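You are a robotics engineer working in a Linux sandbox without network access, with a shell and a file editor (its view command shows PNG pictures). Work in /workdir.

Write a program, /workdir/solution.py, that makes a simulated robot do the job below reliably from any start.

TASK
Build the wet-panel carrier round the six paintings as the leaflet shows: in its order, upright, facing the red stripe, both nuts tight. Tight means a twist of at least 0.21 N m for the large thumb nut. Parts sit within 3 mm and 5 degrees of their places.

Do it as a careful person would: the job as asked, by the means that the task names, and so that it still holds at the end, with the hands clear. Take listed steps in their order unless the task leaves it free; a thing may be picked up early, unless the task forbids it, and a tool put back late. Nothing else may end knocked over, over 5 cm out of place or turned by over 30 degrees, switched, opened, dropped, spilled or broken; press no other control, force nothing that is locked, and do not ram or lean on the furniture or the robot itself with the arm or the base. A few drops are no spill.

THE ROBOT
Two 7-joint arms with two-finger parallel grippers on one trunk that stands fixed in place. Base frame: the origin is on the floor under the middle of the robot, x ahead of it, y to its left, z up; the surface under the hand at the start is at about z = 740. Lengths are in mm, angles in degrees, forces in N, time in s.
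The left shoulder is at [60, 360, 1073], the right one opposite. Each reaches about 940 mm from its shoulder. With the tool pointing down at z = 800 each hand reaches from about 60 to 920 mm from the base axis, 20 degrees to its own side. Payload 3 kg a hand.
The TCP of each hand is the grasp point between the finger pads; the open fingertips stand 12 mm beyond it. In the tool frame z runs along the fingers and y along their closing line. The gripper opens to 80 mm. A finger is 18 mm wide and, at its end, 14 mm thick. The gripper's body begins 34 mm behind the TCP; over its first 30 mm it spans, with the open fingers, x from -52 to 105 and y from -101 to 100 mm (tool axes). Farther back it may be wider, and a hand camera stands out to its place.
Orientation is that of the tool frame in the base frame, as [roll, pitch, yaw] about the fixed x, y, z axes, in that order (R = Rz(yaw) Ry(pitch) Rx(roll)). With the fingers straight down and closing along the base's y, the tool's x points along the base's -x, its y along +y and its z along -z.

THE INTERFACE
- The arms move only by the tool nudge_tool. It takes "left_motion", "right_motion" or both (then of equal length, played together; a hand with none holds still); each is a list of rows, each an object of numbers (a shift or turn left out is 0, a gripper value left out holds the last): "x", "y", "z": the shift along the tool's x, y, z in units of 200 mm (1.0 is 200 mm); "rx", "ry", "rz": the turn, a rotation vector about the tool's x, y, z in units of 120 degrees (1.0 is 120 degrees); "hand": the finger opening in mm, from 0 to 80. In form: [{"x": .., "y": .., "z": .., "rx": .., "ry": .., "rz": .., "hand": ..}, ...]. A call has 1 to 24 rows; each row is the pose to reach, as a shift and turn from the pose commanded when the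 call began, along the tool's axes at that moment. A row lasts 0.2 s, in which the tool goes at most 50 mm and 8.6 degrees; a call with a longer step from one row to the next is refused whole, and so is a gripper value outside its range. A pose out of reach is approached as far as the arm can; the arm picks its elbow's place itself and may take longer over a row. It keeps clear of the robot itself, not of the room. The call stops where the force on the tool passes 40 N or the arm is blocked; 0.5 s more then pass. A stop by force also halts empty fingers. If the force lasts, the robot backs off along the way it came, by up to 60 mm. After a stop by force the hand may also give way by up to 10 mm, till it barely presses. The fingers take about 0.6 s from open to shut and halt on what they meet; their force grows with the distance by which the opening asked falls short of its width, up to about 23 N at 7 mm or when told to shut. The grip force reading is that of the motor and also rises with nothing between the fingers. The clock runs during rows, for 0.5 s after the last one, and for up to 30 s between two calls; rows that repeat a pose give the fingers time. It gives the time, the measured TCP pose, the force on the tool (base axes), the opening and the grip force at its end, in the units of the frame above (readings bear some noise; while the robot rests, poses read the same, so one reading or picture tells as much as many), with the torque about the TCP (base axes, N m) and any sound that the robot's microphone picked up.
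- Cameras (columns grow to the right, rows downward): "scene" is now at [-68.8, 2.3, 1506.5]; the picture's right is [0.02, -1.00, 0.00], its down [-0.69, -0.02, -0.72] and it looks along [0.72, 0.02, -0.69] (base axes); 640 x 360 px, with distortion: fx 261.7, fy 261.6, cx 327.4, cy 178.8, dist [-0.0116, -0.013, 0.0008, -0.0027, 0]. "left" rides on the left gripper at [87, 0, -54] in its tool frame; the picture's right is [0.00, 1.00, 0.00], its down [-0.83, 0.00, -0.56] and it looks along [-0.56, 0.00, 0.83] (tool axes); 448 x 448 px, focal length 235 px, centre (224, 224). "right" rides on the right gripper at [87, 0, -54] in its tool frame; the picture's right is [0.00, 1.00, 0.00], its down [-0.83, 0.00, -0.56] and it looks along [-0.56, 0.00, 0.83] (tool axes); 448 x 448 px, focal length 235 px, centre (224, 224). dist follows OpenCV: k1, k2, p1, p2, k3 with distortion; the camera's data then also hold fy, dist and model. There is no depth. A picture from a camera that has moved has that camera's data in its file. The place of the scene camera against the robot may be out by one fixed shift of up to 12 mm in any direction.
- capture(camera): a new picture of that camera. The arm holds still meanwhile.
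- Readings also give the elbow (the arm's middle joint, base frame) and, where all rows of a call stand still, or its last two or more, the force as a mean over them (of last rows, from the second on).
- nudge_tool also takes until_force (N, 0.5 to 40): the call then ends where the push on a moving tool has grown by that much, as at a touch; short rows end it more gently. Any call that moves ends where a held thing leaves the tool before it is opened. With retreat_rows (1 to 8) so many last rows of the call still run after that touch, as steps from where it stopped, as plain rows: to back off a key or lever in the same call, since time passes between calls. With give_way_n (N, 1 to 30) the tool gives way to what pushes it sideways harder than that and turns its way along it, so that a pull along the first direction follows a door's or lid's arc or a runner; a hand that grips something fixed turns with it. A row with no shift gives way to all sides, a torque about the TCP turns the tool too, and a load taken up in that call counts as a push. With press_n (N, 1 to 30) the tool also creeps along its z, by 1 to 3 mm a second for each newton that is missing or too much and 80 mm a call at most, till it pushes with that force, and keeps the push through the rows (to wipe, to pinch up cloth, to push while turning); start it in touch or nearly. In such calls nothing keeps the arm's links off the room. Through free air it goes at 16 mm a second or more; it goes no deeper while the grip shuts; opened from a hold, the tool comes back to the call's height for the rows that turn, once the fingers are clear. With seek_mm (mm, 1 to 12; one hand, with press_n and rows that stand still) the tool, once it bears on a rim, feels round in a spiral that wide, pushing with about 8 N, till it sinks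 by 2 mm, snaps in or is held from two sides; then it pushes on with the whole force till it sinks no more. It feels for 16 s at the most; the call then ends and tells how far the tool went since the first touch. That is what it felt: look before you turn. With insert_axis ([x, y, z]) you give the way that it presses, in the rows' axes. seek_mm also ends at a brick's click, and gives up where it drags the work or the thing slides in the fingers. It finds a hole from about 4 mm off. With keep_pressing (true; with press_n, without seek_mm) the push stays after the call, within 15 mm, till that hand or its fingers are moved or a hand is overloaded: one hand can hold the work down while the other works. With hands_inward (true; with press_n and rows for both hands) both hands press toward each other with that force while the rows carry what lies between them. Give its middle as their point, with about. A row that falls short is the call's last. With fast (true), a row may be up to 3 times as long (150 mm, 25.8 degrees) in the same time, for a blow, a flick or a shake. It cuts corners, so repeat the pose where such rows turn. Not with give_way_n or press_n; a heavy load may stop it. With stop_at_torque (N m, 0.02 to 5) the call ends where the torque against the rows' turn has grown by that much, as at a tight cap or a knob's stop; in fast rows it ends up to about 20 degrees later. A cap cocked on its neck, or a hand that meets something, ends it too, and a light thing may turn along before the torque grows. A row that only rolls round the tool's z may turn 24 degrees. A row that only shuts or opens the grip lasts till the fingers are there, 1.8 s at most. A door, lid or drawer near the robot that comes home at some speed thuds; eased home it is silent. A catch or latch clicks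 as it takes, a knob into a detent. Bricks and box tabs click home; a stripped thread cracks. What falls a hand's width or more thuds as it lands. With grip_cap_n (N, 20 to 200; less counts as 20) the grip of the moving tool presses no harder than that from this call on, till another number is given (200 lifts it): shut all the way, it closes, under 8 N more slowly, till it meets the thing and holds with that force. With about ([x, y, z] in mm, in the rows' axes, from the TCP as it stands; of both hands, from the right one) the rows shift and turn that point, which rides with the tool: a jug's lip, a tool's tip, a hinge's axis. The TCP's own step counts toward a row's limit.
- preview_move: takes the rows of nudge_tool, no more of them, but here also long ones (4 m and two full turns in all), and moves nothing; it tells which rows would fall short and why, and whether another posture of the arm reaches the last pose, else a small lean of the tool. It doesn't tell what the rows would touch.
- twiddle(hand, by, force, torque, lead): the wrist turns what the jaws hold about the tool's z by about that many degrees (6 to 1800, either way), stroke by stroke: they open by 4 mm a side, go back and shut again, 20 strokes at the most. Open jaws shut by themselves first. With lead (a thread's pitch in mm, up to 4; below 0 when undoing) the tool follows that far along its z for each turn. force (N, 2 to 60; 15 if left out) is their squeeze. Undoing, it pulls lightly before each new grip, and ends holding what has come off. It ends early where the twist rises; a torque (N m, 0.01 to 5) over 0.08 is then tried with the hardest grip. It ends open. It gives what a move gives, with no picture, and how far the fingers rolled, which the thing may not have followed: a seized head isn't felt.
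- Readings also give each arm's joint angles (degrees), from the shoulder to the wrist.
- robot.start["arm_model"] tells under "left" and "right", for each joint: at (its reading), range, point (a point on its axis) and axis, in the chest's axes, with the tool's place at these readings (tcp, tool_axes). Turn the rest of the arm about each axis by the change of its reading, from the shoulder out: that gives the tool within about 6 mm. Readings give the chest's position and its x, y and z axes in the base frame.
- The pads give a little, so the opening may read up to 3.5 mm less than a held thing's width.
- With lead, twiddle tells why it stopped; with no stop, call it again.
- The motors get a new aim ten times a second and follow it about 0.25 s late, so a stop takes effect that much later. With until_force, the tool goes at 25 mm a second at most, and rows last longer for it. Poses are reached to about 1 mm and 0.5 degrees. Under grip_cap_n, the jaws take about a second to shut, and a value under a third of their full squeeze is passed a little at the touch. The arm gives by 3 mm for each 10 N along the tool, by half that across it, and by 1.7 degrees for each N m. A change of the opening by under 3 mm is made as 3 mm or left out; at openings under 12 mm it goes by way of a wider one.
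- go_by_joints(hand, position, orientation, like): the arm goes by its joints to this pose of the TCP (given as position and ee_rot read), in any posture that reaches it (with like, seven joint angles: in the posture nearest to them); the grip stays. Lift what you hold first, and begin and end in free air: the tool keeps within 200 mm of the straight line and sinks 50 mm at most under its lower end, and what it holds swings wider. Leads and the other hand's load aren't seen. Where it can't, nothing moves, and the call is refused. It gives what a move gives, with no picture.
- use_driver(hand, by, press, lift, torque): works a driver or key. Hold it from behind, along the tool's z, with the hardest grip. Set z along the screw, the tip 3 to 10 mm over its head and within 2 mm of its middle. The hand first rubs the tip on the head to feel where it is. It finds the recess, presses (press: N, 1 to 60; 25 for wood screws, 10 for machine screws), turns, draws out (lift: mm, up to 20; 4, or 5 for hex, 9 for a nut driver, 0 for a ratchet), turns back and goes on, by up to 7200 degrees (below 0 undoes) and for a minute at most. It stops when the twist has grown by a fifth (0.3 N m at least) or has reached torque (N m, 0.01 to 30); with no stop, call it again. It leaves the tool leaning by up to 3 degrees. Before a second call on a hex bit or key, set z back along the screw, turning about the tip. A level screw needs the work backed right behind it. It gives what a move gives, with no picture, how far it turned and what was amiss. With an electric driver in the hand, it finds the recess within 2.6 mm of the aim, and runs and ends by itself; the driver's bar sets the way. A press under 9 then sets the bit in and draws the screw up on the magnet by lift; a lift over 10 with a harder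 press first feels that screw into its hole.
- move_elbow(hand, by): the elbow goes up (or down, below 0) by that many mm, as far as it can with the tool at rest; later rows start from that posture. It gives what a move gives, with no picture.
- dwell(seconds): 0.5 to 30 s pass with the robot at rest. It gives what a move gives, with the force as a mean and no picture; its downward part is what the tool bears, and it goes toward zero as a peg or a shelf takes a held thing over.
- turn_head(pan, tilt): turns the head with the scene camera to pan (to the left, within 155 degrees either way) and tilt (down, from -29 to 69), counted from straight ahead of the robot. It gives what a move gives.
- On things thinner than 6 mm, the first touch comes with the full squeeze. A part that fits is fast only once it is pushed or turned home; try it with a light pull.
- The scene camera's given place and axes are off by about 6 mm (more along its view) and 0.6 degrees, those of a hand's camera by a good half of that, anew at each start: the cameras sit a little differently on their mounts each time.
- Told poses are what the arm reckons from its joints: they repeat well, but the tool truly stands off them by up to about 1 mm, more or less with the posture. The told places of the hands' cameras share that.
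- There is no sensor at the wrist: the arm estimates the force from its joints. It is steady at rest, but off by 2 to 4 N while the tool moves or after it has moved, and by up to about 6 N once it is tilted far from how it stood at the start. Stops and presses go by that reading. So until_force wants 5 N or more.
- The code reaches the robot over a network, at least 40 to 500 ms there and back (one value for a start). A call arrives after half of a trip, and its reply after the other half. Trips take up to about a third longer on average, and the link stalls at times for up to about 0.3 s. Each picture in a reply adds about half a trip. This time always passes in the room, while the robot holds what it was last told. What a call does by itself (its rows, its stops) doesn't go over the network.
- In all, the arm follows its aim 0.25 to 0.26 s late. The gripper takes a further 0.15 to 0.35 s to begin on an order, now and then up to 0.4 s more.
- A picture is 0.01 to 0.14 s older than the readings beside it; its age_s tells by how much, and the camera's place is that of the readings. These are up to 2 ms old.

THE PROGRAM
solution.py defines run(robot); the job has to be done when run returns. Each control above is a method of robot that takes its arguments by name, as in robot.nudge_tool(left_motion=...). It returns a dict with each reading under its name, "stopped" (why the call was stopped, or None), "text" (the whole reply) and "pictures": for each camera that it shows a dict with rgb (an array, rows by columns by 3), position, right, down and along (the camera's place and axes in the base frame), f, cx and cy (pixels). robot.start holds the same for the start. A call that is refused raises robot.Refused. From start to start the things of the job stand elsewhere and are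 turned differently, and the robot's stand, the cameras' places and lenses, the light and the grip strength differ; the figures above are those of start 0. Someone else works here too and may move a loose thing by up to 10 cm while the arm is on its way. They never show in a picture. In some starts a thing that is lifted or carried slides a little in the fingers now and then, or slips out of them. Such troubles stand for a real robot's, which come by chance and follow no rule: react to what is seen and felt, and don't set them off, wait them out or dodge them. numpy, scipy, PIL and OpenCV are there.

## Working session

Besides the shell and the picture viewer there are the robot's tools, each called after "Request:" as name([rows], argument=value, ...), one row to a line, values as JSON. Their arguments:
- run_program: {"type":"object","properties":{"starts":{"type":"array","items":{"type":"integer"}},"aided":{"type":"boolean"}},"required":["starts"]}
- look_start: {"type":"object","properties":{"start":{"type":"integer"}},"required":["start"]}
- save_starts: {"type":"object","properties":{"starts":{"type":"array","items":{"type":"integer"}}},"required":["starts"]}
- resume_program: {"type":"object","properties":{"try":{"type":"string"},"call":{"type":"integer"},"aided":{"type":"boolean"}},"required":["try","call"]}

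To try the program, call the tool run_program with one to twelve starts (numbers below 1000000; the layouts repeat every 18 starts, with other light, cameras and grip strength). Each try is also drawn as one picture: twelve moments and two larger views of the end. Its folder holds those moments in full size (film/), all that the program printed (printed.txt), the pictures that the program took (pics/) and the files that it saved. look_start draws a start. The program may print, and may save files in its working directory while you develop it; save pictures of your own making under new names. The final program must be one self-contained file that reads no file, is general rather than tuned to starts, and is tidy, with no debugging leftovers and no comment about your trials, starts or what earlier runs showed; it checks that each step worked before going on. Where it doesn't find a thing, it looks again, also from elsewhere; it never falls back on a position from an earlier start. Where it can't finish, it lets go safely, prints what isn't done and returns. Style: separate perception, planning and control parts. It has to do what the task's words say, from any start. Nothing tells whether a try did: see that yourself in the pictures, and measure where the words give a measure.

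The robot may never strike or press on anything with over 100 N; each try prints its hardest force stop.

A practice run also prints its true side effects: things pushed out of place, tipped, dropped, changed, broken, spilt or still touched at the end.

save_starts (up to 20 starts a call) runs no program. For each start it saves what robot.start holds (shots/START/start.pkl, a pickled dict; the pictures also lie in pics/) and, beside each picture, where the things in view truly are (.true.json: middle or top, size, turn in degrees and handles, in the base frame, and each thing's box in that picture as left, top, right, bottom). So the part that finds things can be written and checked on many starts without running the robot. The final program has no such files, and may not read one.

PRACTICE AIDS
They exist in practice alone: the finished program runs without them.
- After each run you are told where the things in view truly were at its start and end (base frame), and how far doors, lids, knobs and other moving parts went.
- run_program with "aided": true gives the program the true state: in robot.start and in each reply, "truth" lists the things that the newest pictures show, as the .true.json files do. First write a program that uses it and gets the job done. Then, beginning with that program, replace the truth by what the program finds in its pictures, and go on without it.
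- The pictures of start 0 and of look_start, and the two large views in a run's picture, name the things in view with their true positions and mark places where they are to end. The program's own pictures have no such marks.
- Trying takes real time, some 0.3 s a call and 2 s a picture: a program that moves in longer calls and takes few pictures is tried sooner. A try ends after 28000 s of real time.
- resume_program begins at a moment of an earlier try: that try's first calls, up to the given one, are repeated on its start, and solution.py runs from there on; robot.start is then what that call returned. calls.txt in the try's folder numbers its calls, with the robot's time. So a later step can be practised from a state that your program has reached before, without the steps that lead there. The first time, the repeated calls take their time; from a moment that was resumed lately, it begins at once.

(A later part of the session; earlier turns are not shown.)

```bash
cd /workdir; wc -l src/*.py; cat src/a_model.py src/b_vision.py
```

```text
   327 src/a_model.py
   264 src/b_vision.py
   348 src/c_finding.py
   232 src/d_geometry.py
   389 src/e_planning.py
   154 src/f_control.py
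   164 src/g_bench.py
   467 src/h_job.py
  2345 total
"""Builds the wet-panel carrier round its six paintings, as the leaflet shows.

Parts of the program:
  models      the shapes of the parts and of the hand
  perception  finds the parts in pictures and fits their poses to the edges seen
  planning    reach, clearance and the choice of grips and of the place to work at
  control     arm and gripper moves
  the job     the leaflet's steps, each one checked before the next begins

Lengths are in mm and angles in degrees, unless a name or a comment says otherwise.
"""
import copy
import itertools
from collections import Counter, namedtuple

import cv2
import numpy as np
from scipy.ndimage import gaussian_filter1d, map_coordinates
from scipy.optimize import linear_sum_assignment
from scipy.spatial import cKDTree
from scipy.spatial.transform import Rotation

# =====================================================================================
# Models
# =====================================================================================

X, Y, Z = np.eye(3)
HANDS = ("left", "right")
TABLE = 740.0


def unit(v):
    return v / np.linalg.norm(v, axis=-1, keepdims=True)


def wrap(angle, period=360.0):
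    return (angle + period / 2) % period - period / 2


def frame(x=0.0, y=0.0, z=0.0, yaw=0.0, pitch=0.0, roll=0.0):
    angles = np.radians([yaw, pitch, roll])
    (cy, cp, cr), (sy, sp, sr) = np.cos(angles).tolist(), np.sin(angles).tolist()
    return np.array([[cy * cp, cy * sp * sr - sy * cr, cy * sp * cr + sy * sr, x],
                     [sy * cp, sy * sp * sr + cy * cr, sy * sp * cr - cy * sr, y],
                     [-sp, cp * sr, cp * cr, z], [0, 0, 0, 1]])


def from_twist(twist):
    """Pose from a shift and a rotation vector (degrees)."""
    pose = np.eye(4)
    pose[:3, :3] = Rotation.from_rotvec(twist[3:], degrees=True).as_matrix()
    pose[:3, 3] = twist[:3]
    return pose


def to_twist(pose):
    return np.r_[pose[:3, 3], Rotation.from_matrix(pose[:3, :3]).as_rotvec(degrees=True)]


def inverse(pose):
    back = np.eye(4)
    back[:3, :3] = pose[:3, :3].T
    back[:3, 3] = -pose[:3, :3].T @ pose[:3, 3]
    return back


def apply(pose, points):
    return np.asarray(points, float) @ pose[:3, :3].T + pose[:3, 3]


def yaw_of(pose):
    return np.degrees(np.arctan2(pose[1, 0], pose[0, 0]))


def tilt_of(pose):
    """Angle between a part's own upward axis and the vertical."""
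    return np.degrees(np.arccos(np.clip(pose[2, 2], -1, 1)))


def upright(pose):
    return frame(*pose[:3, 3], yaw_of(pose))


def raised(pose, height):
    return frame(z=height) @ pose


class Shape:
    """A part as solid boxes, which hide things, and short pieces of edge, which show in pictures.

    A piece has a middle, a direction, a length, the way to its darker side if that is
    known, and a radius if it is the axis of a round bar, of which the outline shows.
    """

    PIECE = 11.0

    def __init__(self):
        self.boxes = np.zeros((0, 2, 3))
        self.pieces = np.zeros((0, 11))
        self.outer = None

    def solid(self, low, high):
        self.boxes = np.concatenate([self.boxes, [np.sort([low, high], axis=0)]])
        return self

    def edge(self, start, end, dark=(0, 0, 0), radius=0.0):
        start, end = np.array(start, float), np.array(end, float)
        length = np.linalg.norm(end - start)
        count = int(np.ceil(length / self.PIECE))
        rows = [np.r_[start + (end - start) * (i + 0.5) / count, (end - start) / length, length / count, dark, radius]
                for i in range(count)]
        self.pieces = np.vstack([self.pieces, rows])
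        return self

    def outline(self, corners, dark_inside=False):
        corners = np.array(corners, float)
        for start, end in zip(corners, np.roll(corners, -1, axis=0)):
            self.edge(start, end, unit(corners.mean(0) - (start + end) / 2) * dark_inside)
        return self

    def rectangle(self, x0, x1, y0, y1, z, dark_inside=False):
        return self.outline([(x0, y0, z), (x1, y0, z), (x1, y1, z), (x0, y1, z)], dark_inside)

    def circle(self, x, y, z, radius, count, dark_inside=False):
        angles = np.arange(count) * 2 * np.pi / count
        reach = radius * (1 + 1 / np.cos(np.pi / count)) / 2
        return self.outline([(x + reach * np.cos(a), y + reach * np.sin(a), z) for a in angles], dark_inside)

    def block(self, x0, x1, y0, y1, z0, z1):
        self.solid((x0, y0, z0), (x1, y1, z1))
        self.rectangle(x0, x1, y0, y1, z0).rectangle(x0, x1, y0, y1, z1)
        for x, y in itertools.product((x0, x1), (y0, y1)):
            self.edge((x, y, z0), (x, y, z1))
        return self

    def round_bar(self, start, end, radius):
        return self.edge(start, end, radius=radius).edge(start, end, radius=-radius)

    def within(self, *boxes):
        """Sets the boxes that a hand has to keep clear of, where they differ from the solid ones."""
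        self.outer = np.array(boxes, float)
        return self

    @property
    def hull(self):
        return self.boxes if self.outer is None else self.outer

    @property
    def bounds(self):
        return self.boxes[:, 0].min(0), self.boxes[:, 1].max(0)


# Each part has its origin in the middle of the face that it stands on. The floor's stripe and the
# painted side of a panel look along -y, the grooves of a wall along +x.
FLOOR_TOP = 15.0
ROD_X, ROD_TOP = 101.0, 153.0
WALL_X = 77.6
WALL_HEIGHT, TENON = 108.0, 9.0
GROOVE_Y = 63.0 - 18.0 * np.arange(8)
GROOVE_WIDTH, GROOVE_MOUTH, GROOVE_DEPTH = 4.9, 6.2, 6.0
PAINTING_HEIGHT, GUARD_HEIGHT = 100.0, 36.0
BAR_HEIGHT, BAR_PAD, PLATE_HEIGHT, HANDLE_HEIGHT, NUT_HEIGHT = 12.0, 4.0, 5.0, 55.0, 14.0
GRIP_RADIUS, GRIP_HEIGHT = 6.2, 46.5
BAR_SEAT, HANDLE_SEAT, NUT_SEAT, THREAD_START = 119.0, 131.0, 136.0, 143.0
STAND_HEIGHT = 16.0
SLOT_Y, SLOT_FLOOR = (-80.0, -40.0, 20.0, 80.0), 5.0


def floor_shape():
    shape = Shape().block(-116, 116, -83, 83, 0, FLOOR_TOP)
    for side in (-1, 1):
        shape.rectangle(side * WALL_X - 4.35, side * WALL_X + 4.35, -50.3, 50.3, FLOOR_TOP, dark_inside=True)
        shape.solid((side * ROD_X - 2.1, -2.1, FLOOR_TOP), (side * ROD_X + 2.1, 2.1, ROD_TOP))
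        shape.round_bar((side * ROD_X, 0, FLOOR_TOP), (side * ROD_X, 0, ROD_TOP - 2), 3.0)
    shape.edge((-60, -74, FLOOR_TOP), (60, -74, FLOOR_TOP), dark=-Y)
    return shape.within(shape.boxes[0], *[((x - 3, -3, 0), (x + 3, 3, ROD_TOP)) for x in (-ROD_X, ROD_X)])


def wall_shape():
    root = 8 - GROOVE_DEPTH
    shape = Shape().solid((-8, -76, 0), (root, 76, WALL_HEIGHT)).block(-4, 4, -50, 50, -TENON, 0)
    limits = np.r_[-76, np.sort(np.r_[GROOVE_Y - GROOVE_WIDTH / 2, GROOVE_Y + GROOVE_WIDTH / 2]), 76]
    for z in (0, WALL_HEIGHT):
        shape.edge((-8, -76, z), (-8, 76, z)).edge((-8, -76, z), (8, -76, z)).edge((-8, 76, z), (8, 76, z))
    for y in (-76, 76):
        shape.edge((-8, y, 0), (-8, y, WALL_HEIGHT))
    for y0, y1 in limits.reshape(-1, 2):
        shape.solid((root, y0, 0), (8, y1, WALL_HEIGHT))
        shape.edge((8, y0, 0), (8, y1, 0)).edge((8, y0, WALL_HEIGHT), (8, y1, WALL_HEIGHT))
        for y, outward in ((y0, -Y), (y1, Y)):
            shape.edge((8, y, 0), (8, y, WALL_HEIGHT))
            if abs(y) < 76:
                lip = y - outward[1] * (GROOVE_MOUTH - GROOVE_WIDTH) / 2
                shape.edge((root, lip, WALL_HEIGHT), (8, lip, WALL_HEIGHT), dark=outward)
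    for y in GROOVE_Y:
        shape.edge((root, y - GROOVE_WIDTH / 2, WALL_HEIGHT), (root, y + GROOVE_WIDTH / 2, WALL_HEIGHT), dark=X)
    return shape.within(((-8, -76, 0), (8, 76, WALL_HEIGHT)), ((-4, -50, -TENON), (4, 50, 0)))


def bar_shape():
    shape = Shape().block(-116, 116, -24, 24, BAR_PAD, BAR_HEIGHT).solid((-60, -18, 0), (60, 18, BAR_PAD))
    for side in (-1, 1):
        shape.circle(side * ROD_X, 0, BAR_HEIGHT, 3.8, 8)
    return shape


def handle_shape():
    shape = Shape().block(-116, 116, -13, 13, 0, PLATE_HEIGHT)
    axis = GRIP_HEIGHT
    shape.round_bar((-34, 0, axis), (34, 0, axis), GRIP_RADIUS).solid((-50, -4.9, axis - 4.9), (50, 4.9, axis + 4.9))
    for side in (-1, 1):
        shape.circle(side * ROD_X, 0, PLATE_HEIGHT, 3.8, 8)
        shape.solid((side * 44, -6, PLATE_HEIGHT), (side * 57, 6, axis))
    return shape.within(shape.boxes[0], ((-57, -7, 0), (57, 7, HANDLE_HEIGHT)))


def nut_shape():
    shape = Shape().solid((-12.8, -5.3, 0), (12.8, 5.3, NUT_HEIGHT)).solid((-5.3, -12.8, 0), (5.3, 12.8, NUT_HEIGHT))
    shape.solid((-9.8, -9.8, 0), (9.8, 9.8, NUT_HEIGHT))
    shape.circle(0, 0, NUT_HEIGHT, 3.0, 8, dark_inside=True).circle(0, 0, NUT_HEIGHT, 13.8, 16).circle(0, 0, 4, 13.8, 16)
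    return shape.round_bar((0, 0, 5), (0, 0, NUT_HEIGHT - 1), 14.0).within(((-14, -14, 0), (14, 14, NUT_HEIGHT)))


def leaflet_shape():
    sheet, shape = frame(0, -97, 0, roll=-30), Shape()
    for x0, x1, low, high in ((-210, 210, 8, 305), (93, 190, 18, 85)):
        shape.outline(apply(sheet, [(x0, 0, low), (x1, 0, low), (x1, 0, high), (x0, 0, high)]))
    for height in (100, 188):
        shape.edge(*apply(sheet, [(-200, 0, height), (200, 0, height)]))
    steps = apply(sheet, np.linspace(0, 310, 9)[:, None] * Z)
    for lower, upper in zip(steps, steps[1:]):
        shape.solid((-208, upper[1] + 2, lower[2]), (208, 97, upper[2] - 6))
    return shape.within(*[((-214, lower[1], lower[2]), (214, 97, upper[2])) for lower, upper in zip(steps, steps[1:])])


SHAPES = {
    "leaflet": leaflet_shape(),
    "floor": floor_shape(),
    "wall": wall_shape(),
    "guard": Shape().block(-75, 75, -2, 2, 0, GUARD_HEIGHT),
    "painting": Shape().block(-75, 75, -2, 2, 0, PAINTING_HEIGHT),
    "bar": bar_shape(),
    "handle": handle_shape(),
    "nut": nut_shape(),
    "stand": Shape().block(-22, 22, -65, 65, 0, STAND_HEIGHT),
    "rack": Shape().block(-60, 60, -95, 95, 0, 20),
}

# The hand camera in the tool frame: picture's right, picture's down, line of sight, place.
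CAMERA_MOUNT = np.array([[0, -0.8274, -0.5616, 86.6], [1, 0, 0, 0], [0, -0.5616, 0.8274, -53.6], [0, 0, 0, 1]])


def finger_boxes(gap):
    """The two fingers in the tool frame: pads, sloping shanks and roots."""
    boxes = []
    for side in (-1, 1):
        for half, inner, outer, top, bottom in ((9.2, 0, 14.5, -8, 12), (10, 4, 21, -16, -6), (11, 8, 28, -25, -14), (13, 8, 38, -46, -23)):
            boxes.append(np.sort([(-half, side * (gap / 2 + inner), top), (half, side * (gap / 2 + outer), bottom)], 0))
    return np.array(boxes)


# Palm (lower and upper), wrist, camera and the camera's strut.
PALM_BOXES = np.array([[(-21, -102, -60), (21, 102, -34)], [(-28, -102, -104), (28, 102, -60)],
                       [(-48, -66, -215), (48, 66, -104)], [(74, -16, -86), (113, 16, -46)],
                       [(25, -8, -102), (90, 8, -62)]], float)


class Posed:
    """Something whose pose can be fitted by twists about its own axes, or about the pads if it is held."""

    held = False

    def shift(self, twist):
        if self.held:
            self.pose = pads(self.pose) @ from_twist(twist) @ inverse(pads(self.pose)) @ self.pose
        else:
            self.pose = self.pose @ from_twist(twist)

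    def shift_since(self, pose):
        return to_twist(inverse(pads(pose)) @ self.pose @ inverse(pose) @ pads(pose) if self.held else inverse(pose) @ self.pose)


def pads(pose):
    """The tool's frame, turned about the closing line till its z points to the foot of a part held at this pose."""
    return frame(pitch=np.degrees(np.arctan2(-pose[0, 2], -pose[2, 2])))


class Part(Posed):
    """A thing on the table: its pose counts from its parent, which is another part, a hand's name or None."""

    def __init__(self, kind, pose, parent=None, name=None):
        self.kind, self.shape, self.pose, self.parent = kind, SHAPES[kind], pose, parent
        self.name = name or kind

    def __deepcopy__(self, memo):
        return Part(self.kind, self.pose, copy.deepcopy(self.parent, memo), self.name)

    def world(self, tools=None):
        """Pose in the base frame; tools gives the poses of the hands by name."""
        if self.parent is None:
            return self.pose
        if isinstance(self.parent, Part):
            return self.parent.world(tools) @ self.pose
        return tools[self.parent] @ self.pose

    def attach(self, parent, tools=None):
        """Let the part ride with another parent from now on, where it is."""
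        pose = self.world(tools)
        self.parent, self.pose = parent, np.eye(4)
        self.pose = inverse(self.world(tools)) @ pose

    @property
    def held(self):
        return self.parent in HANDS

    @property
    def holder(self):
        """The name of the hand that carries the part, or None."""
        return self.parent.holder if isinstance(self.parent, Part) else self.parent

    @property
    def base(self):
        """The part that stands on the table and bears this one."""
        return self.parent.base if isinstance(self.parent, Part) else self

    def rides_on(self, other):
        return self is other or (isinstance(self.parent, Part) and self.parent.rides_on(other))


# =====================================================================================
# Perception: fitting poses to edges
# =====================================================================================

class Camera(Posed):
    """What has been learnt about how a camera sits on its mount, as a pose in its told frame."""

    def __init__(self, name):
        self.name, self.pose = name, np.eye(4)


class View(Posed):
    """One picture, with the state of both hands at its time."""

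    def __init__(self, camera, picture, tools, gaps):
        self.camera, self.tools, self.gaps = camera, dict(tools), dict(gaps)
        self.focal = np.array([picture["f"], picture.get("fy", picture["f"])], float)
        self.centre = np.array([picture["cx"], picture["cy"]], float) - 0.5
        rgb = np.asarray(picture["rgb"])
        if "dist" in picture:
            matrix = np.array([[self.focal[0], 0, self.centre[0]], [0, self.focal[1], self.centre[1]], [0, 0, 1]])
            rgb = cv2.undistort(rgb, matrix, np.asarray(picture["dist"], float))
        self.rgb = rgb.astype(np.float32)
        self.size = np.array(rgb.shape[1::-1])
        self.told = camera_pose(picture)
        self.pose = np.eye(4)
        self.free = np.ones(rgb.shape[:2], bool)
        if camera.name in HANDS:
            self.tools[camera.name] = self.told @ inverse(CAMERA_MOUNT)
            self._mask_fingers()

    @property
    def eye(self):
        """The camera's pose: as told, with the mount's correction and this picture's own."""
        return self.told @ self.camera.pose @ self.pose

    def project(self, points, eye=None):
        local = apply(inverse(self.eye if eye is None else eye), points)
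        depth = np.maximum(local[..., 2], 1.0)
        return local[..., :2] / depth[..., None] * self.focal + self.centre, depth

    def shows(self, pixels, margin=3):
        inside = ((pixels >= margin) & (pixels < self.size - 1 - margin)).all(-1)
        index = np.where(inside[..., None], np.round(pixels), 0).astype(int)
        return inside & self.free[index[..., 1], index[..., 0]]

    def sample(self, pixels, image=None):
        flat = np.asarray(pixels, np.float32).reshape(len(pixels), -1, 2)
        values = cv2.remap(self.rgb if image is None else image, flat[..., 0], flat[..., 1], cv2.INTER_LINEAR,
                           borderMode=cv2.BORDER_REPLICATE)
        return values.reshape(pixels.shape[:-1] + values.shape[2:])

    def _mask_fingers(self):
        mask = np.zeros(self.free.shape, np.uint8)
        for box in finger_boxes(self.gaps[self.camera.name]):
            pixels, _ = self.project(box_corners(box), CAMERA_MOUNT @ self.camera.pose)
            cv2.fillConvexPoly(mask, cv2.convexHull(np.round(pixels).astype(np.int32)), 1)
        mask[-40:] = 1
        self.free = cv2.dilate(mask, np.ones((7, 7), np.uint8)) == 0


def camera_pose(picture):
    pose = np.eye(4)
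    pose[:3, :3] = Rotation.from_matrix(np.column_stack([picture[k] for k in ("right", "down", "along")])).as_matrix()
    pose[:3, 3] = picture["position"]
    return pose


def box_corners(box):
    return np.array(list(itertools.product(*box.T)))


def hidden(points, view, parts):
    """Which of the points lie behind a part or behind the other hand."""
    solids = [(part.world(view.tools), part.shape.boxes) for part in parts]
    solids += [(view.tools[hand], np.concatenate([finger_boxes(view.gaps[hand]), PALM_BOXES]))
               for hand in HANDS if hand != view.camera.name]
    blocked = np.zeros(len(points), bool)
    for pose, boxes in solids:
        back = inverse(pose)
        start = apply(back, points)
        ray = apply(back, view.eye[:3, 3]) - start
        ray[np.abs(ray) < 1e-6] = 1e-6
        hull = np.array([[boxes[:, 0].min(0), boxes[:, 1].max(0)]])
        near = np.flatnonzero(crosses(start, ray, hull) & ~blocked)
        blocked[near] = crosses(start[near], ray[near], boxes + [[0.15], [-0.15]])
    return blocked


def crosses(start, ray, boxes):
    ends = (boxes[None] - start[:, None, None]) / ray[:, None, None]
    enter, leave = ends.min(2).max(2), ends.max(2).min(2)
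    return ((enter < leave) & (leave > 0) & (enter < 1)).any(1)


class Edges:
    """The pieces of edge that a view should show, and the contrast found across each of them."""

    STEP = 0.5

    def __init__(self, view, parts, scene, reach):
        self.view, self.parts = view, parts
        eye = view.eye[:3, 3]
        columns = []
        for index, part in enumerate(parts):
            pose, pieces = part.world(view.tools), part.shape.pieces
            middle, along = apply(pose, pieces[:, :3]), pieces[:, 3:6] @ pose[:3, :3].T
            middle += pieces[:, 10:] * unit(np.cross(along, eye - middle) + 1e-9)
            columns.append(np.c_[middle, along * pieces[:, 6:7], pieces[:, 7:10] @ pose[:3, :3].T,
                                 apply(inverse(pose), middle), np.full(len(pieces), index)])
        table = np.vstack(columns)
        pixel, depth = view.project(table[:, :3])
        span = view.project(table[:, :3] + table[:, 3:6] / 2)[0] - view.project(table[:, :3] - table[:, 3:6] / 2)[0]
        length = np.linalg.norm(span, axis=1)
        keep = np.flatnonzero((depth > 25) & (length > 1.5) & view.shows(pixel - span * 0.4) & view.shows(pixel + span * 0.4))
        for shift in (-0.3, 0.3):
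            keep = keep[~hidden(table[keep, :3] + shift * table[keep, 3:6], view, scene)]
        table, self.pixel, span, length = table[keep], pixel[keep], span[keep], length[keep]
        self.local, self.owner = table[:, 9:12], table[:, 12].astype(int)
        self.normal = span[:, ::-1] * [1, -1] / length[:, None]
        self.offsets = np.arange(-reach, reach + 0.1, self.STEP)
        self.weight = np.minimum(length / 8, 1.0)
        self.contrast = np.zeros((len(keep), len(self.offsets)))
        if len(keep):
            self.weight *= np.where(self._crowded(), 0.15, 1.0)
            darker = ((view.project(table[:, :3] + table[:, 6:9])[0] - self.pixel) * self.normal).sum(1)
            self.contrast = self._contrast(span, np.sign(np.round(darker, 2)))

    def _crowded(self):
        """Pieces that run so close beside another that the two blur into one."""
        first, second = cKDTree(self.pixel).query_pairs(9.0, output_type="ndarray").T
        across = np.abs(((self.pixel[first] - self.pixel[second]) * self.normal[first]).sum(1))
        close = (np.abs((self.normal[first] * self.normal[second]).sum(1)) > 0.95) & (across < 2.6) & (across > 0.15)
        crowded = np.zeros(len(self.pixel), bool)
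        crowded[first[close]] = crowded[second[close]] = True
        return crowded

    def _contrast(self, span, darker):
        offsets = np.arange(self.offsets[0] - 2.5, self.offsets[-1] + 2.6, self.STEP)
        grid = (self.pixel[:, None, None] + offsets[None, :, None, None] * self.normal[:, None, None]
                + np.linspace(-0.38, 0.38, 7)[None, None, :, None] * span[:, None, None])
        profile = self.view.sample(grid).mean(2)
        slope = gaussian_filter1d(profile, 0.6 / self.STEP, axis=1, order=1)[:, 5:-5] / self.STEP
        light, warm, green = np.moveaxis(slope @ OPPONENT, -1, 0)
        contrast = np.sqrt(light ** 2 + warm ** 2 + green ** 2)
        contrast *= np.where(light * darker[:, None] > 0, 0.2, 1.0)
        return contrast * np.sqrt(150 / (profile.mean((1, 2))[:, None] + 25))

    def misfit(self):
        """Where the pieces are now expected, as offsets from where they were looked for, and in the room."""
        points = np.zeros_like(self.local)
        for index, part in enumerate(self.parts):
            mine = self.owner == index
            points[mine] = apply(part.world(self.view.tools), self.local[mine])
        return ((self.view.project(points)[0] - self.pixel) * self.normal).sum(1), points

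    def jacobian(self, points, item):
        """Change of those offsets with a twist of a part, a camera's mount or a view."""
        view, eye = self.view, self.view.eye
        local = apply(inverse(eye), points)
        scaled = self.normal * view.focal / local[:, 2:]
        gradient = np.c_[scaled, -(scaled * local[:, :2]).sum(1) / local[:, 2]] @ eye[:3, :3].T
        if isinstance(item, Part):
            pose = view.tools[item.parent] @ pads(item.pose) if item.held else item.world(view.tools)
            gradient *= np.array([part.rides_on(item) for part in self.parts])[self.owner][:, None]
        else:
            pose = eye
            gradient *= -float(item is view or item is view.camera)
        return np.c_[gradient @ pose[:3, :3], np.radians(np.cross(points - pose[:3, 3], gradient)) @ pose[:3, :3]]

    def nearest(self, expected, tolerance):
        """Offset and sureness of the edge in the picture that best answers each piece."""
        contrast = self.contrast
        peak = (contrast[:, 1:-1] >= contrast[:, :-2]) & (contrast[:, 1:-1] > contrast[:, 2:])
        closeness = np.exp(-0.5 * ((self.offsets[1:-1] - expected[:, None]) / tolerance) ** 2)
        best = np.argmax(peak * np.sqrt(contrast[:, 1:-1]) * sureness(contrast[:, 1:-1]) * closeness, axis=1) + 1
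        rows = np.arange(len(best))
        before, at, after = (contrast[rows, best + k] for k in (-1, 0, 1))
        fine = np.clip(0.5 * (after - before) / np.maximum(2 * at - before - after, 1e-6), -0.5, 0.5)
        return self.offsets[best] + fine * self.STEP, sureness(at) * peak[rows, best - 1]


OPPONENT = np.array([[0.33, 0.8, 0.6], [0.34, 0.0, -1.2], [0.33, -0.8, 0.6]], np.float32)


def sureness(contrast):
    return contrast ** 2 / (contrast ** 2 + 25.0)


def moving_parts(scene, items):
    return [part for part in scene if any(part.rides_on(item) for item in items)]


def search(views, scene, part, spans, steps):
    """Moves the part to the best pose on a grid of twists in its own frame."""
    axes = [np.arange(-round(span / step), round(span / step) + 1) * step if span else [0.0]
            for span, step in zip(spans, steps)]
    twists = np.array(list(itertools.product(*axes)), np.float32)
    total = np.zeros(len(twists))
    for view in views:
        probe = Edges(view, moving_parts(scene, [part]), scene, 1)
        if not len(probe.pixel):
            continue
        rates = np.abs(probe.jacobian(probe.misfit()[1], part))
        edges = Edges(view, probe.parts, scene, int(np.clip(np.percentile(rates @ spans, 90) + 2, 4, 45)))
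        rates = edges.jacobian(edges.misfit()[1], part).astype(np.float32) / edges.STEP
        blur = max(np.median(np.abs(rates) @ (np.array(steps) * (np.array(spans) > 0))) * 0.25, 0.7)
        answer = gaussian_filter1d(sureness(edges.contrast / 1.5), blur, axis=1)
        answer = (answer - answer.mean(1, keepdims=True)) * edges.weight[:, None]
        answer[:, [0, -1]] = 0
        last = answer.shape[1] - 1
        for piece, rate in zip(answer, rates):
            total += piece[np.clip(twists @ rate + (last / 2 + 0.5), 0, last).astype(int)]
    part.shift(twists[np.argmax(total - 1e-6 * np.abs(twists).sum(1))].astype(float))


def refine(views, scene, freedoms, steady=(), tolerances=(2.0, 1.0, 0.7)):
    """Fits poses to the edges. freedoms gives, for each part, camera or view, how far its six values may be off.

    Parts in steady are taken as known and help to place the cameras.
    Returns the standard error left in each of those values.
    """
    items = list(freedoms)
    parts = moving_parts(scene, [item for item in items if isinstance(item, Part)] + list(steady))
    starts = [item.pose for item in items]
    spread = np.concatenate([freedoms[item] for item in items]).astype(float)
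    loose = spread > 0
    prior = 1 / spread[loose] ** 2
    for tolerance in tolerances:
        all_edges = [Edges(view, parts, scene, int(2.5 * tolerance + 2)) for view in views]
        for _ in range(3):
            matrix = np.diag(prior)
            vector = -prior * np.concatenate([item.shift_since(start) for start, item in zip(starts, items)])[loose]
            for edges in all_edges:
                if not len(edges.pixel):
                    continue
                expected, points = edges.misfit()
                found, sure = edges.nearest(expected, tolerance * 1.5)
                error = found - expected
                weight = edges.weight * sure / (1 + (error / (0.7 * tolerance)) ** 2) ** 2 / 0.5 ** 2
                rates = np.hstack([edges.jacobian(points, item) for item in items])[:, loose]
                matrix += rates.T @ (rates * weight[:, None])
                vector += rates.T @ (weight * error)
            step = np.zeros(len(spread))
            step[loose] = np.linalg.solve(matrix, vector)
            for item, twist in zip(items, step.reshape(-1, 6)):
                item.shift(twist)
    errors = np.zeros(len(spread))
    errors[loose] = np.sqrt(np.diag(np.linalg.inv(matrix)))
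    return dict(zip(items, errors.reshape(-1, 6)))


def support(views, scene, part):
    """The share of a part's edges that the views bear out, and how many pieces of edge they should show."""
    agreed = expected = 0.0
    for view in views:
        edges = Edges(view, [part], scene, 3)
        if len(edges.pixel):
            found, sure = edges.nearest(np.zeros(len(edges.pixel)), 1.0)
            agreed += (edges.weight * np.minimum(1.4 * sure, 1) * np.exp(-0.5 * (found / 0.8) ** 2)).sum()
            expected += edges.weight.sum()
    return agreed / max(expected, 1.0), expected
```

```bash
cd /workdir; cat src/c_finding.py
```

```text
# =====================================================================================
# Perception: finding the things on the table
# =====================================================================================

class Overhead:
    """What several views agree on at a given height, as maps seen from above.

    A cell holds a level edge's strength times the cosine and sine of twice its direction,
    so that clutter cancels out, and how far it stands out by the warm colour of wood.
    """

    CELL = 3.0

    def __init__(self, views, area, known, farthest=750.0):
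        self.views, self.low, self.farthest = views, np.array(area[0], float), farthest
        self.count = np.ceil((np.array(area[1]) - self.low) / self.CELL).astype(int)
        self.masks = [uncovered(view, known).astype(np.float32) for view in views]
        self.levels = {}

    def level(self, height):
        if height not in self.levels:
            xs, ys = np.meshgrid(*[low + (np.arange(2 * count) - 0.5) * self.CELL / 2
                                   for low, count in zip(self.low, self.count)], indexing="ij")
            points = np.stack([xs, ys, np.full(xs.shape, TABLE + height)], -1)
            total, weights = 0.0, 0.6
            for view, mask in zip(self.views, self.masks):
                pixels, depth = view.project(points)
                distance = np.linalg.norm(points - view.eye[:3, 3], axis=-1)
                weight = view.sample(pixels, mask) * view.shows(pixels) * np.clip((self.farthest - distance) / 250, 0, 1)
                total = total + weight[..., None] * self._features(view.sample(pixels), depth / view.focal[0])
                weights = weights + weight
            agreed = cv2.resize((total / weights[..., None]).astype(np.float32), tuple(self.count[::-1]),
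                                interpolation=cv2.INTER_AREA)
            edges, warm = agreed[..., :2], np.maximum(agreed[..., 2] - 0.3, 0)
            self.levels[height] = np.dstack([cv2.GaussianBlur(edges, (0, 0), 0.6) - 0.7 * cv2.GaussianBlur(edges, (0, 0), 3.5),
                                             cv2.GaussianBlur(warm, (0, 0), 1.0) - cv2.GaussianBlur(warm, (0, 0), 9.0)])
        return self.levels[height]

    def _features(self, image, pixel_size):
        smooth = cv2.GaussianBlur(image @ OPPONENT, (0, 0), 0.7)
        along_x, along_y = (cv2.Sobel(smooth, cv2.CV_32F, *order, scale=0.125) for order in ((0, 1), (1, 0)))
        xx, yy, xy = ((a * b).sum(-1) for a, b in ((along_x, along_x), (along_y, along_y), (along_x, along_y)))
        light = np.abs(smooth[..., 0]) + 25
        contrast = np.sqrt((xx + yy) * 150 / light) * pixel_size / (self.CELL / 2)
        strength = sureness(contrast / 1.6) / (xx + yy + 1e-6)
        return np.dstack([(yy - xx) * strength, -2 * xy * strength, np.clip(smooth[..., 1] / light * 6 - 0.5, 0, 1)])

    def likely_poses(self, group, count, yaws):
        """The poses on the table at which a group of parts fits best, the best first."""
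        marks = landmarks(group)
        pad = int(np.linalg.norm(marks[:, :2], axis=1).max() / self.CELL) + 2
        maps = {height: np.pad(self.level(height), ((pad, pad), (pad, pad), (0, 0))) for height in set(marks[:, 2])}
        peaks = []
        for yaw in yaws:
            cells = np.round(apply(frame(yaw=yaw), marks[:, :3])[:, :2] / self.CELL).astype(int) + pad
            score, answers = np.zeros(self.count, np.float32), {}
            for (i, j), (height, direction) in zip(cells, marks[:, 2:]):
                if (height, direction) not in answers:
                    twice = np.radians(2 * (direction + yaw))
                    answers[height, direction] = maps[height] @ np.float32(Z if direction < 0 else [np.cos(twice), np.sin(twice), 0])
                score += answers[height, direction][i:i + self.count[0], j:j + self.count[1]]
            tops = np.argwhere(score >= cv2.dilate(score, np.ones((7, 7), np.uint8)))
            tops = tops[np.argsort(-score[tuple(tops.T)])[:count]]
            peaks += [(score[i, j], *(self.low + np.array([i, j]) * self.CELL), yaw) for i, j in tops]
        chosen = []
        for _, *peak in sorted(peaks, reverse=True):
            if all(np.hypot(peak[0] - x, peak[1] - y) > 14 or abs(wrap(peak[2] - yaw)) > 15 for x, y, yaw in chosen):
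                chosen.append(peak)
            if len(chosen) == count:
                break
        return [frame(x, y, TABLE, yaw) for x, y, yaw in chosen]


def uncovered(view, parts):
    """The pixels of a view that show neither the fingers nor one of the parts."""
    mask = np.zeros(view.free.shape, np.uint8)
    for part in parts:
        for box in part.shape.boxes if part.kind == "leaflet" else part.shape.hull:
            pixels, depth = view.project(apply(part.world(view.tools), box_corners(box)))
            if depth.min() > 20:
                cv2.fillConvexPoly(mask, cv2.convexHull(np.round(pixels).astype(np.int32)), 1)
    return view.free & (cv2.dilate(mask, np.ones((3, 3), np.uint8)) == 0)


WOOD = {"wall": list(itertools.product([0], np.linspace(-70, 70, 13), (20, 64, WALL_HEIGHT))),
        "stand": list(itertools.product((-15, 15), np.linspace(-58, 58, 9), [STAND_HEIGHT])),
        "bar": list(itertools.product(np.linspace(-108, 108, 9), (-16, 16), [BAR_HEIGHT]))}


def landmarks(group):
    """What shows of a group from above, in its first part's frame: x, y, z and an edge's direction, or -1 for wood."""
    poses = [inverse(group[0].world()) @ part.world() for part in group]
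    solids = np.concatenate([np.sort(apply(pose, part.shape.boxes), axis=1) for pose, part in zip(poses, group)])
    marks = []
    for pose, part in zip(poses, group):
        marks += [(*apply(pose, point), -1) for point in WOOD.get(part.kind, ())]
        pieces = part.shape.pieces
        for piece in pieces[(np.abs(pieces[:, 5]) < 0.1) & ((pieces[:, 6] > 6.2) | (part.kind != "wall"))]:
            along = pose[:3, :3] @ piece[3:6]
            across = np.cross(along, Z)
            middle = apply(pose, piece[:3]) + piece[10] * across
            probes = middle + [[-1.5], [1.5]] * across + (0.5 + abs(piece[10])) * Z
            if not ((probes[:, None] < solids[:, 1]).all(2) & (probes[:, None, :2] > solids[:, 0, :2]).all(2)).any():
                marks.append((*middle, np.round(np.degrees(np.arctan2(along[1], along[0]))) % 180))
    return np.round(marks, 1)


def new_group(kind):
    """A thing as it stands at the start: the part that is on the table, followed by those that it holds."""
    base = Part(kind, frame(z=TABLE))
    if kind == "stand":
        return [base, Part("wall", frame(z=STAND_HEIGHT), base)]
    if kind == "rack":
        return [base] + [Part("painting" if slot else "guard", frame(0, y, SLOT_FLOOR), base) for slot, y in enumerate(SLOT_Y)]
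    return [base]


MOUNT_SLACK = (3, 3, 4.5, 0.35, 0.35, 0.35)
VIEW_SLACK = (0.5, 0.5, 0.5, 0.06, 0.06, 0.06)
TURNS = {"nut": [0], "rack": range(0, 360, 4), "leaflet": range(-130, -49, 2)}


def sliding(part, shift=3.0, turn=2.0):
    """How far the six values of a part that stands on the table may be off."""
    return shift, shift, 0, 0, 0, turn * (part.kind != "nut")


def group_support(views, scene, group):
    """How well the views bear out a group of parts; its weakest member counts half."""
    shares = []
    for part in group:
        share, amount = support(views, scene, part)
        shares.append((share * amount + 0.3 * 5) / (amount + 5))
    return (np.mean(shares) + min(shares)) / 2


def calibrate(views, scene, tolerances):
    """Fits the cameras' mounts together with the things that stand on the table."""
    freedoms = {part: sliding(part, 4, 3) for part in scene if part.parent is None}
    freedoms.update({view.camera: MOUNT_SLACK for view in views})
    refine(views, scene, freedoms, tolerances=tolerances)


def find_floor(views, area):
    """Finds the floor with cameras that aren't calibrated yet, and calibrates them on it."""
    floor, cameras, answers = Part("floor", frame(z=TABLE)), {view.camera for view in views}, []
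    for floor.pose in Overhead(views, area, []).likely_poses([floor], 3, range(0, 180, 4)):
        for camera in cameras:
            camera.pose = np.eye(4)
        calibrate(views, [floor], (7, 5, 4, 3, 2, 1))
        answers.append((group_support(views, [floor], [floor]), floor.pose, {camera: camera.pose for camera in cameras}))
    DEBUG.append(("floor", [a[:2] for a in answers]))  #dbg
    share, floor.pose, mounts = max(answers, key=lambda answer: answer[0])
    for camera in cameras:
        camera.pose = mounts[camera]
    return floor, share


def locate(group, views, known, overhead, tries=4):
    """Puts a group of parts where the views bear it out best, clear of the known ones. Returns that support."""
    base, scene, answers = group[0], known + group, [(0.0, group[0].pose)]
    taken = Solids.of_parts([part for part in known if part.holder is None])
    flips = (0, 180) if base.kind == "stand" else (0,)
    for pose in overhead.likely_poses(group, 60, TURNS.get(base.kind, range(0, 180, 4))):
        for flip in flips:
            base.pose = pose @ frame(yaw=flip)
            if Solids.of_parts(group).gap_to(taken) > -5:
                search(views, scene, base, sliding(base, 6, 4), (1.2, 1.2, 1, 1, 1, 1))
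                refine(views, scene, {base: sliding(base)}, tolerances=(1.5, 1.0))
                answers.append((group_support(views, scene, group), base.pose))
        if len(answers) > tries * len(flips) and max(share for share, _ in answers) > 0.62:
            break
    DEBUG.append((base.kind, answers[1:]))  #dbg
    share, base.pose = max(answers, key=lambda answer: answer[0])
    return share


def colours_at(views, scene, part, points):
    """The colours of points of a part in each view that shows them, and nan in the others."""
    colours = []
    for view in views:
        spots = apply(part.world(view.tools), points)
        pixels, depth = view.project(spots)
        shown = view.shows(pixels) & ~hidden(spots, view, scene) & (depth > 30) & (depth < 750)
        colours.append(np.where(shown[:, None], view.sample(pixels[None])[0], np.nan))
    return np.array(colours)


def known_mean(values, default=0.0):
    values = values[np.isfinite(values)]
    return values.mean() if len(values) > 5 else default


def stripe_lead(views, scene, floor):
    """How much redder the floor is along the edge where its stripe should be than along the opposite one."""
    redness = []
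    for y in (-78, 78):
        red, green, _ = colours_at(views, scene, floor, [(x, y, FLOOR_TOP + 0.5) for x in range(-50, 51, 5)]).T
        redness.append(known_mean((red - green) / (red + green + 10)))
    return redness[0] - redness[1]


def groove_lead(views, scene, wall):
    """How much more the face that should be grooved is striped at the grooves' pitch than the other face."""
    depths = []
    for x in (8.3, -8.3):
        line = [(x, y, z) for z in (40, 60, 80, 100) for y in np.arange(-72, 72, 2.25)]
        light = np.log(colours_at(views, scene, wall, line).sum(2) + 30).reshape(len(views), 4, 8, 8)
        wave = (light * np.exp(2j * np.pi * np.arange(8) / 8)).mean(3).reshape(len(views), -1)
        depths.append(max(abs(known_mean(row)) for row in wave))
    return depths[0] - depths[1]


def facing(views, part, sign):
    """The views that look at one side of a panel from well off its plane."""
    return [view for view in views if sign * unit(apply(inverse(part.world(view.tools)), view.eye[:3, 3]))[1] > 0.2]


def faces_backward(views, scene, painting):
    """Whether the side that should be painted is plain, while the other one shows a picture."""
    spreads = []
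    for sign in (-1, 1):
        grid = [(x, 2.3 * sign, z) for x in range(-66, 67, 4) for z in range(56, 95, 4)]
        shown = [colours[colours.max(1) < 250] for colours in colours_at(facing(views, painting, sign), scene, painting, grid)]
        spreads.append([(colours / (colours.sum(1, keepdims=True) + 20)).std(0).sum() for colours in shown if len(colours) > 200])
    painting.spreads = spreads  #dbg
    return all(spreads) and max(spreads[0]) < 0.028 and min(spreads[1]) > 2.5 * max(spreads[0])


HUES = {"purple": (280, 25), "blue": (216, 20), "green": (112, 28), "yellow": (48, 10), "orange": (25, 8), "red": (1, 10)}


def name_paintings(views, scene, paintings):
    """Names the paintings after their colours, as seen near their tops, where others shine on them least."""
    shares = []
    for painting in paintings:
        colours = [colours_at(views, scene, painting, [(x, 0, PAINTING_HEIGHT + 0.3) for x in range(-70, 71, 2)])]
        for sign in (-1, 1):
            grid = [(x, 2.3 * sign, z) for x in range(-68, 69, 4) for z in range(60, 97, 6)]
            colours.append(colours_at(facing(views, painting, sign), scene, painting, grid))
        colours = np.nan_to_num(np.concatenate([some.reshape(-1, 3) for some in colours]))
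        hue, saturation, value = cv2.cvtColor(np.float32(colours[None] / 255), cv2.COLOR_RGB2HSV)[0].T
        weight = np.clip(saturation - 0.12, 0, 0.4) * np.minimum(value * 3, 1)
        shares.append([np.exp(-0.5 * (wrap(hue - middle) / width) ** 2) @ weight / (weight.sum() + 1)
                       for middle, width in HUES.values()])
    rows, columns = linear_sum_assignment(-np.log(np.array(shares) + 0.02))
    for row, column in zip(rows, columns):
        paintings[row].name = list(HUES)[column] + " painting"
    DEBUG.append(("colours", np.array(shares)))  #dbg
    return np.array(shares)[rows, columns].min()


WORK_AREA = ((300, -740), (1020, 740))
THINGS = ("rack", "rack", "handle", "bar", "stand", "stand", "nut", "nut")
FOUND = 0.55


def turn_round(part):
    part.pose = part.pose @ frame(yaw=180)


def read_details(views, parts):
    """Settles what the outlines leave open: the sides of the stripe, the grooves and the pictures, and the colours.

    Returns whether the stripe and the colours were plain to see.
    """
    floor = next(part for part in parts if part.kind == "floor")
    if stripe_lead(views, parts, floor) < 0:
        turn_round(floor)
    for part in parts:
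        if part.kind == "wall" and groove_lead(views, parts, part) < -0.08:
            turn_round(part)
        if part.kind == "painting" and faces_backward(views, parts, part):
            turn_round(part)
    clearness = name_paintings(views, parts, [part for part in parts if part.kind == "painting"])
    DEBUG.append(("details", stripe_lead(views, parts, floor), clearness))  #dbg
    return stripe_lead(views, parts, floor) > 0.04 and clearness > 0.15


def first_scene(views):
    """All the things of the job as the views show them, and the names of those that they leave in doubt."""
    floor, share = find_floor(views, WORK_AREA)
    parts, doubts = [floor], [] if share >= FOUND else ["floor"]
    for kind in THINGS:
        group = new_group(kind)
        share = locate(group, views, parts, Overhead(views, WORK_AREA, parts))
        if share < FOUND:
            doubts.append(kind)
            continue
        parts += group
        if kind != "nut":
            calibrate(views, parts, (2, 1))
    if not doubts and not read_details(views, parts):
        doubts.append("colours")
    leaflet, middle = new_group("leaflet"), floor.pose[:2, 3]
    if locate(leaflet, views, parts, Overhead(views, (middle + (100, -450), middle + (560, 450)), parts, 1000)) > 0.45:
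        parts += leaflet
    return parts, doubts


def table_area(views, parts):
    """The corners of a rectangle that is all table: that round the parts, widened to the table's edges where they show."""
    corners = np.concatenate([apply(part.world(), box_corners(np.array(part.shape.bounds)))[:, :2]
                              for part in parts if part.kind != "leaflet"])
    inner = np.array([corners.min(0), corners.max(0)])
    area = inner.copy()
    for side, axis in ((0, 0), (0, 1), (1, 1)):
        outward, strip = 2 * side - 1, inner.copy()
        strip[:, axis] = np.sort(inner[side, axis] + outward * np.array([-15, 285]))
        lines = Overhead(views, strip, parts).level(0)[..., 0] * (2 * axis - 1)
        edges = strip[0, axis] + Overhead.CELL * np.flatnonzero(np.percentile(lines, 35, axis=1 - axis) > 0.15)
        if len(edges):
            area[side, axis] = outward * max((outward * edges).min() - 15, outward * inner[side, axis])
    return area


def joint_support(views, scene, parts):
    """The share of the edges of all these parts that the views bear out."""
    shares, amounts = np.transpose([support(views, scene, part) for part in parts])
    return shares @ amounts / max(amounts.sum(), 1.0)


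def follow_up(views, parts):
    """Fits the known things anew, and looks all over for those that have gone. Returns the ones not found."""
    gone = []
    for base in [part for part in parts if part.parent is None and part.kind != "leaflet"]:
        group, pose = [base] + [part for part in parts if part.base is base and part is not base], base.pose
        search(views, parts, base, sliding(base, 9, 5), (1.2, 1.2, 1, 1, 1, 1))
        refine(views, parts, {base: sliding(base)}, tolerances=(1.5, 1.0))
        DEBUG.append(("follow", base.kind, joint_support(views, parts, group)))  #dbg
        if joint_support(views, parts, group) < FOUND:
            base.pose = pose
            gone.append(group)
    for group in list(gone):
        known, pose = [part for part in parts if not any(part in missing for missing in gone)], group[0].pose
        locate(group, views, known, Overhead(views, WORK_AREA, known))
        if joint_support(views, known + group, group) < FOUND:
            group[0].pose = pose
            continue
        gone.remove(group)
        if group[0].kind == "floor" and stripe_lead(views, parts, group[0]) < 0:
            turn_round(group[0])
    return [group[0] for group in gone]


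DEBUG = []  #dbg
```

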